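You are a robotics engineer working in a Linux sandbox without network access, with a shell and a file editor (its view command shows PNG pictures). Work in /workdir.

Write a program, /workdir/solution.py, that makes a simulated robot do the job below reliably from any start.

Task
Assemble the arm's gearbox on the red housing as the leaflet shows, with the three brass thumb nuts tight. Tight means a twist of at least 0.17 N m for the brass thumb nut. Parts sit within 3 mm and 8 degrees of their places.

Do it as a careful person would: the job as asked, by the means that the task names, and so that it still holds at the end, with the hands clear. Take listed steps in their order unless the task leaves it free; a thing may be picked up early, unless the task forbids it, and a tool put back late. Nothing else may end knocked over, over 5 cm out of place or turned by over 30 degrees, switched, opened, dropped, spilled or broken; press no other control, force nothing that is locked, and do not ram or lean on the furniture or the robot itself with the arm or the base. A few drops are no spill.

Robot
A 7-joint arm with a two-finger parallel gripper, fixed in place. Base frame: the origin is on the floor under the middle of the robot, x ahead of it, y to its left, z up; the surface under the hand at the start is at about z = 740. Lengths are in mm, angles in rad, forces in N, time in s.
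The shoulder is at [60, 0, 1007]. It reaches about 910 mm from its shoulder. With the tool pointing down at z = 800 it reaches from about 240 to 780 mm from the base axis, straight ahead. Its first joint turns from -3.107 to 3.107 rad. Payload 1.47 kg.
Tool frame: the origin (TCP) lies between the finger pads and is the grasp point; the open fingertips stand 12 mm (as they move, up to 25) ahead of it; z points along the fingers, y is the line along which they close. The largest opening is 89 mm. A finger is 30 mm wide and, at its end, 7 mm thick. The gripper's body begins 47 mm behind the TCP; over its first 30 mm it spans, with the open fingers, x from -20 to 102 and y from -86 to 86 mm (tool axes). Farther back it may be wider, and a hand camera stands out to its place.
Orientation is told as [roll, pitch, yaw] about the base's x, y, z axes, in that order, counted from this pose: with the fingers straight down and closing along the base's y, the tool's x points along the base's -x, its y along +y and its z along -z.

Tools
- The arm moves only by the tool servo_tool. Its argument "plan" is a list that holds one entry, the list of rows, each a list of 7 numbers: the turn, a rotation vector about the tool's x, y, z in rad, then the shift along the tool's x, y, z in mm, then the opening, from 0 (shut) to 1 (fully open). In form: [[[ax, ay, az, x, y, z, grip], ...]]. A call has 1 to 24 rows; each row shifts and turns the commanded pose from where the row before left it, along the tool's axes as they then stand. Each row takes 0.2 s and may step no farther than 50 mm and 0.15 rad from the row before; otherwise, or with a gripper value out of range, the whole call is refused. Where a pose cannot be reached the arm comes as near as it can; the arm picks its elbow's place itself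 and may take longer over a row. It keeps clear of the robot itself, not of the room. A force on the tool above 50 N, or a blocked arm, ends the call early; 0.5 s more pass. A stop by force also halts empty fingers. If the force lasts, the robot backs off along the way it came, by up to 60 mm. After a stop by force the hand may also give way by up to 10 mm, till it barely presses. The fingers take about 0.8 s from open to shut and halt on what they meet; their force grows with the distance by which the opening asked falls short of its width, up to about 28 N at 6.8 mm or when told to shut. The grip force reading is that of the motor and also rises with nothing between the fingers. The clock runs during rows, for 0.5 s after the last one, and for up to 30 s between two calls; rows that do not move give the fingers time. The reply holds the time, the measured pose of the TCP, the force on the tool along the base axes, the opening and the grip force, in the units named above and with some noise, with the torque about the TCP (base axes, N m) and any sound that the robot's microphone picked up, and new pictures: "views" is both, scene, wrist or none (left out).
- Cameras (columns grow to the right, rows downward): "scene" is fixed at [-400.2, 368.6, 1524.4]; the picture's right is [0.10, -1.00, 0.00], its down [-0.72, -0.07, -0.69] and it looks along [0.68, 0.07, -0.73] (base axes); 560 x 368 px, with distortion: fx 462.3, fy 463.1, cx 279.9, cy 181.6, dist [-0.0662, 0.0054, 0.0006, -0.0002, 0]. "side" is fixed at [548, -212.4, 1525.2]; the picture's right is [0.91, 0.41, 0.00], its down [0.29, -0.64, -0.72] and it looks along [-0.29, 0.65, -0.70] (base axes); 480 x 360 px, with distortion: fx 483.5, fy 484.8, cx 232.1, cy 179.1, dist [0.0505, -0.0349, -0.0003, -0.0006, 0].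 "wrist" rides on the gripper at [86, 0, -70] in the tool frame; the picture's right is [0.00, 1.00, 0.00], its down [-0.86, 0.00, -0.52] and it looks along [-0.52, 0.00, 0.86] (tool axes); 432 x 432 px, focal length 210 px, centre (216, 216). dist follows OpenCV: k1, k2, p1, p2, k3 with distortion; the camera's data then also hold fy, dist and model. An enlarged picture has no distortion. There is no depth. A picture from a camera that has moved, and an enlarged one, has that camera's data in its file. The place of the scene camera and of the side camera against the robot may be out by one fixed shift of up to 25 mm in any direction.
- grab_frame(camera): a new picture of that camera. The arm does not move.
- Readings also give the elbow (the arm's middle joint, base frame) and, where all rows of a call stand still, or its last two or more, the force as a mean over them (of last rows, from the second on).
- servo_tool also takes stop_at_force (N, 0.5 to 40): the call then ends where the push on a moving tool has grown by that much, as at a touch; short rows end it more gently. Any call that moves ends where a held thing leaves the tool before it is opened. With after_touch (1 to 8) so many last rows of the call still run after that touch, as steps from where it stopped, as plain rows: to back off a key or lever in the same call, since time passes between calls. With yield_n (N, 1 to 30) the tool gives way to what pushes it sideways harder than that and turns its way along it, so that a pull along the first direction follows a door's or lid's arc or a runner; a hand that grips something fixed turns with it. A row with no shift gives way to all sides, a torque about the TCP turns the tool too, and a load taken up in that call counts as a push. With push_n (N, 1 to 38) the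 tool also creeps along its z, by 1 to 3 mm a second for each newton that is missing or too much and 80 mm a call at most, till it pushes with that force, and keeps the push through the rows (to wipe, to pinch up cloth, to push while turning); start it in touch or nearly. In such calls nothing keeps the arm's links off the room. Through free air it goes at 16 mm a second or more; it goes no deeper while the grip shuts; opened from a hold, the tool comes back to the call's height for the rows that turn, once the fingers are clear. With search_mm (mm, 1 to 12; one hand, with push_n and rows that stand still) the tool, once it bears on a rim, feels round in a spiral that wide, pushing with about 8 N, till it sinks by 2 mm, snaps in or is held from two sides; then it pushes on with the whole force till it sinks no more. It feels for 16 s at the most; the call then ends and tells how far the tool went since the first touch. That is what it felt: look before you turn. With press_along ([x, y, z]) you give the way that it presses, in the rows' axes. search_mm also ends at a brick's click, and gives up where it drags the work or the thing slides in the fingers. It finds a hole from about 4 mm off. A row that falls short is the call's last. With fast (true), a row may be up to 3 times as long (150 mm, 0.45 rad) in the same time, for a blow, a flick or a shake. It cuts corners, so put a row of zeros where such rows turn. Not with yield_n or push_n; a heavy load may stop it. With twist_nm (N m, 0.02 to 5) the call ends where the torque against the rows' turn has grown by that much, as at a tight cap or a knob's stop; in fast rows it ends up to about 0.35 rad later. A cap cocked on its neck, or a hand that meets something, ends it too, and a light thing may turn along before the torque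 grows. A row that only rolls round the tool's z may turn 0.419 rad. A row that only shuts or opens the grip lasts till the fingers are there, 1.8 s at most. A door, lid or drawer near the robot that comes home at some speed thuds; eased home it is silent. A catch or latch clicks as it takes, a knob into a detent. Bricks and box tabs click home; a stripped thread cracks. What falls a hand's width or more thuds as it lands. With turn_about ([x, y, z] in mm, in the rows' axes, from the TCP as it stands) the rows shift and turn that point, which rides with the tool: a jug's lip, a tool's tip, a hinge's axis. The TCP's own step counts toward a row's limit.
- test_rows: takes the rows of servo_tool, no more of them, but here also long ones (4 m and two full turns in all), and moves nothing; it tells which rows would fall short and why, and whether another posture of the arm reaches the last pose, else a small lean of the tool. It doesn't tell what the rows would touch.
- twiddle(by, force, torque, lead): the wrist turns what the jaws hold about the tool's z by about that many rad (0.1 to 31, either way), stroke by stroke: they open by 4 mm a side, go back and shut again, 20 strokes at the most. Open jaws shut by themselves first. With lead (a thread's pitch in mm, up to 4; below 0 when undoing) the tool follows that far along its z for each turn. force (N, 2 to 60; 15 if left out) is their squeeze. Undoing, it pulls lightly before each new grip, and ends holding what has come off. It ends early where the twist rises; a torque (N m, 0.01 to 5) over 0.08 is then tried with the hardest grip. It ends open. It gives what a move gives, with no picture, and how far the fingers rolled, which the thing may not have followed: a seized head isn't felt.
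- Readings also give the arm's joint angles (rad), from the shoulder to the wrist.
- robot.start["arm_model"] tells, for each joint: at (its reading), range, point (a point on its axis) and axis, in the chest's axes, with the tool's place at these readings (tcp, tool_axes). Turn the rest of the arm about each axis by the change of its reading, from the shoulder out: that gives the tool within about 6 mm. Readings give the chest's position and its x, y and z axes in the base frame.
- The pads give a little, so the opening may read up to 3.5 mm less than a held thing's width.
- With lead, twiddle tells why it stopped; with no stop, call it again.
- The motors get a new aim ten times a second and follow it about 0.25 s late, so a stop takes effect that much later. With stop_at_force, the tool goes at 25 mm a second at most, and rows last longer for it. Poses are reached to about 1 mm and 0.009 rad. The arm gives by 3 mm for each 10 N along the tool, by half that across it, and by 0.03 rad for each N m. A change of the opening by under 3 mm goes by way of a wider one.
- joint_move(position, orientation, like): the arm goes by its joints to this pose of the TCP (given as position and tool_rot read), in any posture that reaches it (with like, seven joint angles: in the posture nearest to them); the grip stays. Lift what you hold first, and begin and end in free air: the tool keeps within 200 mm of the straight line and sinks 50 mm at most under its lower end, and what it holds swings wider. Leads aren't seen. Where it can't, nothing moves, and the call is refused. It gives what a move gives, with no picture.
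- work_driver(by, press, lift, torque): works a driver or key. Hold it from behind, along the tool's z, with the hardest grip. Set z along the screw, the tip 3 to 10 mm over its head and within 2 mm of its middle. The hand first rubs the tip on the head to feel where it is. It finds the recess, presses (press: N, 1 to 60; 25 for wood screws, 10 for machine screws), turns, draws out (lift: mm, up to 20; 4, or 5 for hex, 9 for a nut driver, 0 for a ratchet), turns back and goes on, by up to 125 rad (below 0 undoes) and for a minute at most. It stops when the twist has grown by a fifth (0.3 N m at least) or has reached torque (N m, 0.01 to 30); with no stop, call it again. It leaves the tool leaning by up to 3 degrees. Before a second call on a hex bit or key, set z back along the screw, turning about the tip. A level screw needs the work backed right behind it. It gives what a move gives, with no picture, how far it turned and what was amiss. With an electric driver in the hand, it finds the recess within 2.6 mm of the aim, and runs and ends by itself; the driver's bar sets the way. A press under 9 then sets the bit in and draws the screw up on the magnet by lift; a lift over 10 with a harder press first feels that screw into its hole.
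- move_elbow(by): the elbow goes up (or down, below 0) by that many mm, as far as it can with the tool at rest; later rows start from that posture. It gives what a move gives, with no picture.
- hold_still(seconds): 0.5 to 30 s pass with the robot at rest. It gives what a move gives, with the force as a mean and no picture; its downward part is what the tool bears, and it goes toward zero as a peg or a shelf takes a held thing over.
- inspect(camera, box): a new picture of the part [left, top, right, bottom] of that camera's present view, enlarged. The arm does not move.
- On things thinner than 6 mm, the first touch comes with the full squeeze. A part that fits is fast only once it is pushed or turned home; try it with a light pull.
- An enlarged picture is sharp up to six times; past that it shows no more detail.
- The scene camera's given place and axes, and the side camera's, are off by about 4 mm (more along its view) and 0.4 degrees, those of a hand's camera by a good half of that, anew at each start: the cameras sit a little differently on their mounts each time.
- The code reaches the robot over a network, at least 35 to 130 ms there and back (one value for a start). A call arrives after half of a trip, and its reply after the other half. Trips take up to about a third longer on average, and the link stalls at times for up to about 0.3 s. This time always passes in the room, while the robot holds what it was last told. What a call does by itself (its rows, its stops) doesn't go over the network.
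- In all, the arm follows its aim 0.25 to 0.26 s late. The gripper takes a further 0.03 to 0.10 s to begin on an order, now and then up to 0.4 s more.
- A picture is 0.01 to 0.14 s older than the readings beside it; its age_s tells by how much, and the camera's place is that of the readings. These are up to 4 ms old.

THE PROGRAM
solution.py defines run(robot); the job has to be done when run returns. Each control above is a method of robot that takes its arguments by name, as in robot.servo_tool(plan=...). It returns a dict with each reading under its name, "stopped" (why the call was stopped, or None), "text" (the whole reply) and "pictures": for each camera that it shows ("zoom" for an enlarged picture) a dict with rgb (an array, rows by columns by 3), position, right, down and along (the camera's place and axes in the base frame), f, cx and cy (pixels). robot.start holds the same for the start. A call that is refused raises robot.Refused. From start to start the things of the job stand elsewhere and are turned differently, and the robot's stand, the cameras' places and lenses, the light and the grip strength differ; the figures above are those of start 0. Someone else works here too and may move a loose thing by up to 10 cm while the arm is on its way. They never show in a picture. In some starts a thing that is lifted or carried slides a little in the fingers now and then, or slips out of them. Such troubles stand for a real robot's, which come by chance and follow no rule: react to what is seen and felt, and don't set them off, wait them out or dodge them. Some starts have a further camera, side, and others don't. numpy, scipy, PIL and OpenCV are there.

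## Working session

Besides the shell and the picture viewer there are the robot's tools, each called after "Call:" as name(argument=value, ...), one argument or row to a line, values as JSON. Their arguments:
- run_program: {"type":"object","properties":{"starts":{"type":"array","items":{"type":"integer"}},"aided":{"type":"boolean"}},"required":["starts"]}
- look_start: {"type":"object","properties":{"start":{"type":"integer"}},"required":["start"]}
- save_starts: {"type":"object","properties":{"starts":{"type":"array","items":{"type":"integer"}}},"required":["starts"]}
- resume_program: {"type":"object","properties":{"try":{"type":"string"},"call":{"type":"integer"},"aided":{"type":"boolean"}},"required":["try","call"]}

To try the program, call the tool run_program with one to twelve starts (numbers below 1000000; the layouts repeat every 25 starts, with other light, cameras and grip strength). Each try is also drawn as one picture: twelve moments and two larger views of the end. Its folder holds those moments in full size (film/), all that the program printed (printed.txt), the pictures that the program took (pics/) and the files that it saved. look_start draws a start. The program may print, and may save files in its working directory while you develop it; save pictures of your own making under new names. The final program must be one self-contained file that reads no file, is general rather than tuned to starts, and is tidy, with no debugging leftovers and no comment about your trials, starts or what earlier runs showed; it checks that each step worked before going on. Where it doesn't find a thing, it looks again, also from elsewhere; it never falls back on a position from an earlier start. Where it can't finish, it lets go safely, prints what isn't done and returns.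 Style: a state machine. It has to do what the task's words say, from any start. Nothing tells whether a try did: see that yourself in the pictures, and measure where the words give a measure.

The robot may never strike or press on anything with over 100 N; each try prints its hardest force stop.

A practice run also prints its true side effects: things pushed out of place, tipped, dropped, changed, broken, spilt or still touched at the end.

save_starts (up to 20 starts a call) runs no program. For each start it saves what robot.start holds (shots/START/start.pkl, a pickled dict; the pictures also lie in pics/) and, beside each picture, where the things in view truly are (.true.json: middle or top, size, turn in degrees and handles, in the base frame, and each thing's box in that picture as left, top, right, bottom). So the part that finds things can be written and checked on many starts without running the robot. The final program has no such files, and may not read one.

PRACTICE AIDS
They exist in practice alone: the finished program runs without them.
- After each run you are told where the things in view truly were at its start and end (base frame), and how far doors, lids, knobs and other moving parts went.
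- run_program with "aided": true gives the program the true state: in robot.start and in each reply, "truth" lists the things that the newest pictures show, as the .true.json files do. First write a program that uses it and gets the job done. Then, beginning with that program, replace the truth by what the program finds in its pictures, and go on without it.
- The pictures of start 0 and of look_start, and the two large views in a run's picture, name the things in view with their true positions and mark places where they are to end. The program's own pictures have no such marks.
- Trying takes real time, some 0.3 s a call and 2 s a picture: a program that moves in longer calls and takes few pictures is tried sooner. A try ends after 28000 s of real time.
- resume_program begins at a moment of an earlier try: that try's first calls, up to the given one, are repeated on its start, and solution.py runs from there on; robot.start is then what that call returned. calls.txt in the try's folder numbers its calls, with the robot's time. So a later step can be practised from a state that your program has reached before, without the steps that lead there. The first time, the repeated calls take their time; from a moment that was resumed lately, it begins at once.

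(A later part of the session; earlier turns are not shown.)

Call:
run_program(
  starts=[77,78,79,80,82,83],
  aided=true,
)

```text
start 77: the program ran to its end; ended at 1637 s after 766 calls; force stops 0; side effects: none; picture: runs/017_start77/film.png
truly, at the start (base frame, mm): brass cam middle [180.0, 380.0, 746.0], turned 99.0 degrees; ball bearing middle [40.0, 539.0, 746.0], turned 149.0 degrees; lobed disc middle [312.0, 364.0, 749.0], turned 123.0 degrees; roller middle [103.0, 643.0, 750.0], turned -66.0 degrees; roller middle [258.0, 420.0, 750.0], turned 139.0 degrees; roller middle [119.0, 561.0, 750.0], turned -103.0 degrees; roller middle [218.0, 681.0, 750.0], turned 42.0 degrees; roller middle [89.0, 745.0, 750.0], turned 74.0 degrees; roller middle [-34.0, 625.0, 750.0], turned -73.0 degrees; roller middle [136.0, 494.0, 750.0], turned -150.0 degrees; output flange middle [364.0, 203.0, 764.0], turned 110.0 degrees; spoked cover middle [517.0, 413.0, 748.0], turned 132.0 degrees; brass thumb nut middle [227.0, 455.0, 747.0], turned -165.0 degrees; brass thumb nut middle [450.0, 491.0, 747.0], turned -15.0 degrees; brass thumb nut middle [181.0, 770.0, 747.0], turned 105.0 degrees
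truly, at the end (base frame, mm): brass cam middle [305.0, 513.0, 804.0], turned -46.0 degrees; ball bearing middle [305.0, 513.0, 804.0], turned -172.0 degrees; lobed disc middle [305.0, 513.0, 807.0], turned 135.0 degrees; roller middle [103.0, 643.0, 750.0], turned -66.0 degrees; roller middle [280.0, 471.0, 756.0], turned -153.0 degrees; roller middle [119.0, 561.0, 750.0], turned -103.0 degrees; roller middle [288.0, 558.0, 808.0], turned 9.0 degrees; roller middle [89.0, 745.0, 750.0], turned 74.0 degrees; roller middle [-34.0, 625.0, 750.0], turned -73.0 degrees; roller middle [335.0, 482.0, 808.0], turned -116.0 degrees; output flange middle [303.0, 515.0, 824.0], turned 136.0 degrees; spoked cover middle [304.0, 507.0, 829.0], turned -165.0 degrees; brass thumb nut middle [227.0, 455.0, 747.0], turned -165.0 degrees; brass thumb nut middle [451.0, 490.0, 747.0], turned -18.0 degrees; brass thumb nut middle [181.0, 770.0, 747.0], turned 105.0 degrees; leaflet middle [429.0, 744.0, 873.0], turned -43.0 degrees
truly, parts that move: teal mailer left inner wall turns from 90 (shut) to 0 (open) degrees: -0 at the start, -0 to -0 on the way, -0 at the end
## Not done, as the hand cannot get at the nut: nut, nut
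|carry bearing: drop bearing:t0.0,z6,d116 |carry bearing: it slipped out of th bearing:t0.0,z6,d111 |carry bearing: drop bearing:t0.0,z6,d111 |carry bearing: drop bearing:t0.0,z6,d104 |carry roller: drop roller:t1.5,z13,d232 roller:t1.5,z9,d242 roller:t0.0,z10,d262 |carry roller: drop roller:t0.0,z10,d98 |carry roller: drop roller:t0.0,z10,d235 |carry roller: drop roller:t0.0,z10,d124 |carry roller: drop |carry roller: drop roller:t0.0,z67,d67 |carry flange: it slipped out of the flange:t0.0,z24,d267 |carry cover: drop cover:t0.2,z18,d141 cover:t0.0,z8,d200 |locate nut: moved was nut:t1.7,z89,d30 |grip nut: the fingers did not clos nut:t1.7,z87,d29

start 78: the program ran to its end; ended at 1489 s after 555 calls; force stops 0; side effects: none; picture: runs/017_start78/film.png
truly, at the start (base frame, mm): brass cam middle [140.0, 685.0, 746.0], turned 9.0 degrees; ball bearing middle [194.0, 344.0, 746.0], turned 117.0 degrees; lobed disc middle [347.0, 307.0, 749.0], turned -42.0 degrees; roller middle [271.0, 343.0, 750.0], turned -166.0 degrees; roller middle [257.0, 623.0, 750.0], turned -145.0 degrees; roller middle [202.0, 529.0, 750.0], turned 151.0 degrees; roller middle [425.0, 431.0, 750.0], turned 115.0 degrees; roller middle [107.0, 597.0, 750.0], turned -107.0 degrees; roller middle [369.0, 689.0, 750.0], turned -1.0 degrees; roller middle [122.0, 528.0, 750.0], turned 29.0 degrees; output flange middle [452.0, 141.0, 764.0], turned -134.0 degrees; spoked cover middle [519.0, 353.0, 748.0], turned 143.0 degrees; brass thumb nut middle [262.0, 686.0, 747.0], turned 117.0 degrees; brass thumb nut middle [23.0, 626.0, 747.0], turned 40.0 degrees; brass thumb nut middle [173.0, 786.0, 747.0], turned -46.0 degrees
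truly, at the end (base frame, mm): brass cam middle [340.0, 478.0, 804.0], turned -46.0 degrees; ball bearing middle [340.0, 478.0, 804.0], turned 108.0 degrees; lobed disc middle [340.0, 478.0, 807.0], turned 15.0 degrees; roller middle [271.0, 343.0, 750.0], turned -166.0 degrees; roller middle [323.0, 523.0, 808.0], turned -140.0 degrees; roller middle [202.0, 529.0, 750.0], turned 151.0 degrees; roller middle [371.0, 447.0, 808.0], turned 56.0 degrees; roller middle [107.0, 597.0, 750.0], turned -107.0 degrees; roller middle [369.0, 689.0, 750.0], turned -1.0 degrees; roller middle [122.0, 528.0, 750.0], turned 29.0 degrees; output flange middle [332.0, 303.0, 764.0], turned -21.0 degrees; spoked cover middle [519.0, 353.0, 748.0], turned 143.0 degrees; brass thumb nut middle [262.0, 686.0, 747.0], turned 117.0 degrees; brass thumb nut middle [23.0, 626.0, 747.0], turned 40.0 degrees; brass thumb nut middle [173.0, 786.0, 747.0], turned -46.0 degrees; leaflet middle [576.0, 708.0, 873.0], turned -52.0 degrees
truly, parts that move: teal mailer left inner wall turns from 90 (shut) to 0 (open) degrees: -0 at the start, -0 to -0 on the way, -0 at the end; teal mailer left lid wing turns from 90 (shut) to 0 (open) degrees: 0 at the start, 0 to 0 on the way, 0 at the end
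## Not done, as a step failed again and again: flange, cover, nut, nut
|carry disc: drop disc:t0.0,z67,d2 |carry roller: drop roller:t0.0,z10,d105 |carry flange: drop flange:t1.9,z31,d233 |grip flange: the hand ended 91 mm  flange:t2.1,z30,d283 |grip flange: the hand ended 114 mm flange:t1.9,z31,d242 |grip flange: the hand ended 110 mm flange:t2.1,z28,d302 |grip flange: the hand ended 118 mm flange:t1.9,z30,d235 |grip flange: the hand ended 90 mm  flange:t2.1,z26,d290 |grip flange: the hand ended 118 mm flange:t1.9,z30,d233 |grip flange: the hand ended 95 mm  flange:t2.1,z29,d290 |grip flange: the hand ended 121 mm flange:t1.9,z31,d237 |grip flange: the hand ended 102 mm flange:t2.1,z28,d289 |grip flange: the hand ended 116 mm flange:t1.9,z30,d239 |grip flange: the hand ended 108 mm flange:t2.1,z29,d286 |grip flange: the hand ended 112 mm flange:t1.9,z31,d238 |grip flange: the hand ended 104 mm flange:t1.9,z30,d234 |grip flange: the hand ended 93 mm

start 79: the program ran to its end; ended at 318 s after 193 calls; force stops 0; side effects: none; picture: runs/017_start79/film.png
truly, at the start (base frame, mm): brass cam middle [145.0, 445.0, 746.0], turned -61.0 degrees; ball bearing middle [318.0, 389.0, 746.0], turned 8.0 degrees; lobed disc middle [194.0, 297.0, 749.0], turned 100.0 degrees; roller middle [348.0, 330.0, 750.0], turned 19.0 degrees; roller middle [111.0, 569.0, 750.0], turned -145.0 degrees; roller middle [102.0, 484.0, 750.0], turned 145.0 degrees; roller middle [283.0, 615.0, 750.0], turned -93.0 degrees; roller middle [175.0, 476.0, 750.0], turned -142.0 degrees; roller middle [229.0, 757.0, 750.0], turned -173.0 degrees; roller middle [90.0, 436.0, 750.0], turned -152.0 degrees; output flange middle [468.0, 269.0, 764.0], turned 140.0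 degrees; spoked cover middle [434.0, 453.0, 748.0], turned -94.0 degrees; brass thumb nut middle [91.0, 655.0, 747.0], turned 37.0 degrees; brass thumb nut middle [226.0, 556.0, 747.0], turned 137.0 degrees; brass thumb nut middle [319.0, 553.0, 747.0], turned -65.0 degrees; folded club t-shirt middle [-194.0, 743.0, 771.0], turned -44.0 degrees
truly, at the end (base frame, mm): brass cam middle [177.0, 440.0, 746.0], turned -90.0 degrees; ball bearing middle [318.0, 389.0, 746.0], turned 8.0 degrees; lobed disc middle [194.0, 297.0, 749.0], turned 100.0 degrees; roller middle [348.0, 330.0, 750.0], turned 19.0 degrees; roller middle [111.0, 569.0, 750.0], turned -145.0 degrees; roller middle [102.0, 484.0, 750.0], turned 145.0 degrees; roller middle [283.0, 615.0, 750.0], turned -93.0 degrees; roller middle [172.0, 524.0, 750.0], turned -108.0 degrees; roller middle [229.0, 757.0, 750.0], turned -173.0 degrees; roller middle [90.0, 436.0, 750.0], turned -152.0 degrees; output flange middle [468.0, 269.0, 764.0], turned 140.0 degrees; spoked cover middle [434.0, 453.0, 748.0], turned -94.0 degrees; brass thumb nut middle [91.0, 655.0, 747.0], turned 37.0 degrees; brass thumb nut middle [226.0, 556.0, 747.0], turned 137.0 degrees; brass thumb nut middle [319.0, 553.0, 747.0], turned -65.0 degrees
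truly, parts that move: teal mailer left inner wall turns from 90 (shut) to 0 (open) degrees: -0 at the start, -0 to -0 on the way, -0 at the end
## Not done, as a step failed again and again: cam, bearing, disc, roller, roller, flange,
hand ended 157 mm fr |set_down cam: the hand ended 157 mm fr |set_down cam: the hand ended 157 mm fr |set_down cam: the hand ended 157 mm fr |set_down cam: the hand ended 157 mm fr |set_down cam: the hand ended 157 mm fr |set_down cam: the hand ended 157 mm fr |set_down cam: the hand ended 157 mm fr |set_down cam: the hand ended 157 mm fr |set_down cam: the hand ended 157 mm fr |set_down cam: the hand ended 157 mm fr |set_down cam: the hand ended 157 mm fr |set_down cam: the hand ended 157 mm fr |set_down cam: the hand ended 157 mm fr |set_down cam: the hand ended 157 mm fr |set_down cam: the hand ended 157 mm fr |set_down cam: the hand ended 157 mm fr |set_down cam: the hand ended 157 mm fr |set_down cam: the hand ended 157 mm fr |set_down cam: the hand ended 157 mm fr |set_down cam: the hand ended 157 mm fr |set_down cam: the hand ended 157 mm fr |set_down cam: the hand ended 157 mm fr |set_down cam: the hand ended 157 mm fr |set_down cam: the hand ended 157 mm fr |set_down cam: the hand ended 157 mm fr |set_down cam: the hand ended 157 mm fr |set_down cam: the hand ended 157 mm fr

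start 80: the program ran to its end; ended at 2243 s after 1036 calls; force stops 0; side effects: none; picture: runs/017_start80/film.png
truly, at the start (base frame, mm): brass cam middle [528.0, 618.0, 746.0], turned -120.0 degrees; ball bearing middle [352.0, 764.0, 746.0], turned 115.0 degrees; lobed disc middle [358.0, 389.0, 749.0], turned -81.0 degrees; roller middle [596.0, 411.0, 750.0], turned 39.0 degrees; roller middle [275.0, 557.0, 750.0], turned -78.0 degrees; roller middle [266.0, 673.0, 750.0], turned -33.0 degrees; roller middle [560.0, 463.0, 750.0], turned -174.0 degrees; roller middle [388.0, 637.0, 750.0], turned 121.0 degrees; roller middle [288.0, 437.0, 750.0], turned -151.0 degrees; roller middle [365.0, 558.0, 750.0], turned -44.0 degrees; output flange middle [561.0, 264.0, 764.0], turned 48.0 degrees; spoked cover middle [675.0, 345.0, 748.0], turned -47.0 degrees; brass thumb nut middle [186.0, 574.0, 747.0], turned 131.0 degrees; brass thumb nut middle [235.0, 753.0, 747.0], turned 93.0 degrees; brass thumb nut middle [434.0, 748.0, 747.0], turned -57.0 degrees; folded club t-shirt middle [-17.0, 779.0, 771.0], turned -44.0 degrees
truly, at the end (base frame, mm): brass cam middle [446.0, 512.0, 804.0], turned -49.0 degrees; ball bearing middle [446.0, 512.0, 804.0], turned 89.0 degrees; lobed disc middle [446.0, 513.0, 807.0], turned -163.0 degrees; roller middle [596.0, 411.0, 750.0], turned 39.0 degrees; roller middle [275.0, 556.0, 750.0], turned -80.0 degrees; roller middle [266.0, 673.0, 750.0], turned -33.0 degrees; roller middle [477.0, 482.0, 808.0], turned -111.0 degrees; roller middle [411.0, 394.0, 750.0], turned 117.0 degrees; roller middle [288.0, 437.0, 750.0], turned -151.0 degrees; roller middle [429.0, 558.0, 808.0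], turned 146.0 degrees; output flange middle [444.0, 515.0, 824.0], turned 78.0 degrees; spoked cover middle [450.0, 520.0, 829.0], turned -45.0 degrees; brass thumb nut middle [385.0, 531.0, 839.0], turned -98.0 degrees; brass thumb nut middle [235.0, 753.0, 747.0], turned 93.0 degrees; brass thumb nut middle [487.0, 558.0, 839.0], turned 74.0 degrees; folded club t-shirt middle [-17.0, 779.0, 771.0], turned -44.0 degrees
truly, parts that move: teal mailer left inner wall turns from 90 (shut) to 0 (open) degrees: -0 at the start, -0 to -0 on the way, -0 at the end
|carry cam: drop cam:t0.0,z6,d85 |locate cam: moved was cam:t0.0,z6,d95 |carry cam: drop cam:t0.0,z65,d15 |carry cam: drop cam:t0.0,z65,d3 |carry roller: it slipped out of the roller:t0.0,z10,d117 |carry roller: it slipped out of the roller:t1.5,z9,d104 roller:t0.0,z10,d152 |carry roller: drop roller:t0.0,z68,d62 |carry roller: drop roller:t1.5,z8,d249 roller:t1.6,z7,d139 roller:t0.0,z10,d144 |carry flange: drop flange:t0.3,z87,d10 flange:t0.0,z24,d148 |carry nut: drop nut:t3.1,z93,d48 nut:t1.6,z11,d157 nut:t0.0,z7,d140 |carry nut: drop nut:t0.0,z93,d46 |set_down nut: it slipped out of the fi nut:t3.1,z7,d186 nut:t0.0,z7,d167 |carry nut: drop nut:t0.0,z7,d221 |carry nut: drop nut:t0.0,z7,d134 |carry nut: drop nut:t0.0,z7,d118 |carry nut: drop nut:t0.0,z7,d183 |carry nut: drop nut:t0.0,z7,d127 |carry nut: drop nut:t0.0,z7,d160 |check_hold nut: it has slid in the finge |carry nut: drop nut:t0.0,z92,d46 |grip nut: the fingers met somethin nut:t0.0,z92,d46 |locate nut: moved was nut:t1.6,z12,d129 nut:t0.0,z7,d134 |carry nut: drop nut:t0.0,z92,d40

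start 82: the program ran to its end; ended at 1653 s after 681 calls; force stops 0; side effects: none; picture: runs/017_start82/film.png
truly, at the start (base frame, mm): brass cam middle [340.0, 333.0, 746.0], turned 154.0 degrees; ball bearing middle [396.0, 574.0, 746.0], turned -17.0 degrees; lobed disc middle [262.0, 543.0, 749.0], turned -172.0 degrees; roller middle [285.0, 303.0, 750.0], turned -106.0 degrees; roller middle [462.0, 383.0, 750.0], turned -164.0 degrees; roller middle [304.0, 233.0, 750.0], turned -72.0 degrees; roller middle [194.0, 725.0, 750.0], turned -46.0 degrees; roller middle [280.0, 413.0, 750.0], turned 37.0 degrees; roller middle [136.0, 496.0, 750.0], turned 60.0 degrees; roller middle [98.0, 577.0, 750.0], turned 159.0 degrees; output flange middle [422.0, 235.0, 764.0], turned 153.0 degrees; spoked cover middle [585.0, 337.0, 748.0], turned 127.0 degrees; brass thumb nut middle [408.0, 394.0, 747.0], turned -29.0 degrees; brass thumb nut middle [255.0, 740.0, 747.0], turned 178.0 degrees; brass thumb nut middle [166.0, 570.0, 747.0], turned 68.0 degrees; teal mailer left inner wall middle [548.0, 143.0, 741.0], turned to -0.0 degrees (shut 90.0, open 0.0)
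truly, at the end (base frame, mm): brass cam middle [340.0, 478.0, 804.0], turned -43.0 degrees; ball bearing middle [340.0, 478.0, 804.0], turned 150.0 degrees; lobed disc middle [341.0, 478.0, 807.0], turned -165.0 degrees; roller middle [285.0, 303.0, 750.0], turned -106.0 degrees; roller middle [462.0, 383.0, 750.0], turned -164.0 degrees; roller middle [304.0, 233.0, 750.0], turned -72.0 degrees; roller middle [194.0, 725.0, 750.0], turned -46.0 degrees; roller middle [371.0, 447.0, 808.0], turned 36.0 degrees; roller middle [304.0, 535.0, 748.0], turned -39.0 degrees; roller middle [98.0, 577.0, 750.0], turned 159.0 degrees; output flange middle [422.0, 235.0, 764.0], turned 153.0 degrees; spoked cover middle [585.0, 337.0, 748.0], turned 127.0 degrees; brass thumb nut middle [408.0, 394.0, 747.0], turned -29.0 degrees; brass thumb nut middle [255.0, 740.0, 747.0], turned 178.0 degrees; brass thumb nut middle [166.0, 570.0, 747.0], turned 68.0 degrees; teal mailer left inner wall middle [548.0, 143.0, 741.0], turned to -0.0 degrees (shut 90.0, open 0.0)
truly, parts that move: teal mailer left inner wall turns from 90 (shut) to 0 (open) degrees: -0 at the start, -0 to -0 on the way, -0 at the end
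## Not done, as the hand cannot get at the roller: roller, flange, cover, nut, nut
|carry cam: drop cam:t0.0,z6,d123 |carry bearing: drop bearing:t0.7,z71,d2 bearing:t0.0,z6,d125 |carry bearing: drop bearing:t0.0,z63,d66 |grip bearing: the fingers met some bearing:t0.0,z63,d66 |grip bearing: the fingers met some bearing:t0.0,z63,d66 |carry bearing: drop bearing:t0.0,z6,d87 |carry bearing: drop bearing:t0.0,z6,d192 |carry disc: drop disc:t0.4,z75,d57 disc:t0.0,z9,d141 |locate disc: moved was disc:t0.0,z9,d124 |carry disc: drop disc:t0.0,z9,d108 |carry roller: drop roller:t0.4,z72,d3 |grip roller: the fingers did not c roller:t0.4,z72,d3 |grip roller: the fingers did not c roller:t0.4,z72,d3 |grip roller: the fingers did not c roller:t0.4,z72,d3 |grip roller: the fingers did not c roller:t0.3,z72,d3 |grip roller: the fingers did not c roller:t0.4,z72,d3 |grip roller: the fingers did not c roller:t1.5,z72,d2

start 83: the program ran to its end; ended at 952 s after 462 calls; force stops 0; side effects: none; picture: runs/017_start83/film.png
truly, at the start (base frame, mm): brass cam middle [587.0, 100.0, 746.0], turned -62.0 degrees; ball bearing middle [464.0, 320.0, 746.0], turned 5.0 degrees; lobed disc middle [320.0, 32.0, 749.0], turned -54.0 degrees; roller middle [374.0, 232.0, 750.0], turned 90.0 degrees; roller middle [400.0, 156.0, 750.0], turned 54.0 degrees; roller middle [438.0, 383.0, 750.0], turned -68.0 degrees; roller middle [607.0, 61.0, 750.0], turned -101.0 degrees; roller middle [589.0, 154.0, 750.0], turned -6.0 degrees; roller middle [558.0, 293.0, 750.0], turned -110.0 degrees; roller middle [321.0, 199.0, 750.0], turned 154.0 degrees; output flange middle [311.0, -208.0, 764.0], turned 146.0 degrees; spoked cover middle [486.0, -174.0, 748.0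], turned 170.0 degrees; brass thumb nut middle [353.0, 132.0, 747.0], turned -154.0 degrees; brass thumb nut middle [556.0, 438.0, 747.0], turned -176.0 degrees; brass thumb nut middle [473.0, 246.0, 747.0], turned -101.0 degrees
truly, at the end (base frame, mm): brass cam middle [477.0, 97.0, 804.0], turned -93.0 degrees; ball bearing middle [477.0, 97.0, 804.0], turned 50.0 degrees; lobed disc middle [477.0, 97.0, 807.0], turned -29.0 degrees; roller middle [374.0, 232.0, 750.0], turned 90.0 degrees; roller middle [478.0, 54.0, 808.0], turned -134.0 degrees; roller middle [438.0, 383.0, 750.0], turned -68.0 degrees; roller middle [607.0, 61.0, 750.0], turned -101.0 degrees; roller middle [498.0, 142.0, 808.0], turned -4.0 degrees; roller middle [574.0, 309.0, 750.0], turned -118.0 degrees; roller middle [321.0, 199.0, 750.0], turned 154.0 degrees; output flange middle [478.0, 100.0, 824.0], turned 152.0 degrees; spoked cover middle [474.0, 93.0, 829.0], turned 150.0 degrees; brass thumb nut middle [447.0, 153.0, 839.0], turned -71.0 degrees; brass thumb nut middle [556.0, 438.0, 747.0], turned -176.0 degrees; brass thumb nut middle [539.0, 100.0, 839.0], turned 52.0 degrees
truly, parts that move: teal mailer left inner wall turns from 90 (shut) to 0 (open) degrees: -0 at the start, -0 to -0 on the way, -0 at the end
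|locate cam: moved was cam:t0.0,z6,d168 |carry cam: drop cam:t0.0,z64,d3 |carry bearing: drop bearing:t0.0,z63,d64 |carry bearing: drop bearing:t0.0,z6,d227 |carry disc: drop disc:t0.0,z67,d4 |carry roller: drop roller:t1.6,z9,d84 roller:t0.0,z10,d137 |carry nut: drop nut:t3.1,z8,d164 nut:t1.6,z12,d148 nut:t0.0,z7,d140 |carry nut: drop nut:t0.0,z99,d61
```

```bash
cd /workdir/dev; ls; wc -l s1_core.py s2_vision.py s2b_parts.py s2c_fallen.py s3_plan.py s4_job.py; ls ../runs | tail -30
```

```text
an1.py
an2.py
an3.py
an4.py
an5.py
an6.py
an7.py
build.py
cal_cam.npy
cal_mix.npy
cal_tool.npy
d1.py
d2.py
d3.py
d3x.py
d4.py
d5.py
d5x.py
data.py
dbase.py
devwrap.py
e1.py
e2.py
e3.py
ev.py
ev2.py
fe.py
kin.py
lib0.py
mkstate.py
s1_core.py
s2_vision.py
s2b_old.txt
s2b_parts.py
s2c_fallen.py
s3_old.txt
s3_plan.py
s4_job.py
s4_old.txt
sd.py
sol.py
sub.py
t1.py
t2.py
t3.py
t4.py
t5.py
t6.py
t7.py
t8.py
t9.py
tr.sh
v1.py
v10.py
v11.py
v12.py
v2.py
v3.py
v4.py
v5.py
v6.py
v7.py
v8.py
v9.py
vis0.py
  250 s1_core.py
  262 s2_vision.py
  250 s2b_parts.py
  128 s2c_fallen.py
  264 s3_plan.py
  551 s4_job.py
 1705 total
011_start32
011_start33
011_start34
011_start35
011_start36
012_start50
012_start51
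012_start52
012_start53
012_start54
012_start55
012_start56
012_start57
013_start51
014_start51
014_start56
015_start76
015_start81
016_start53
016_start58
016_start59
016_start60
016_start61
016_start75
017_start77
017_start78
017_start79
017_start80
017_start82
017_start83
```

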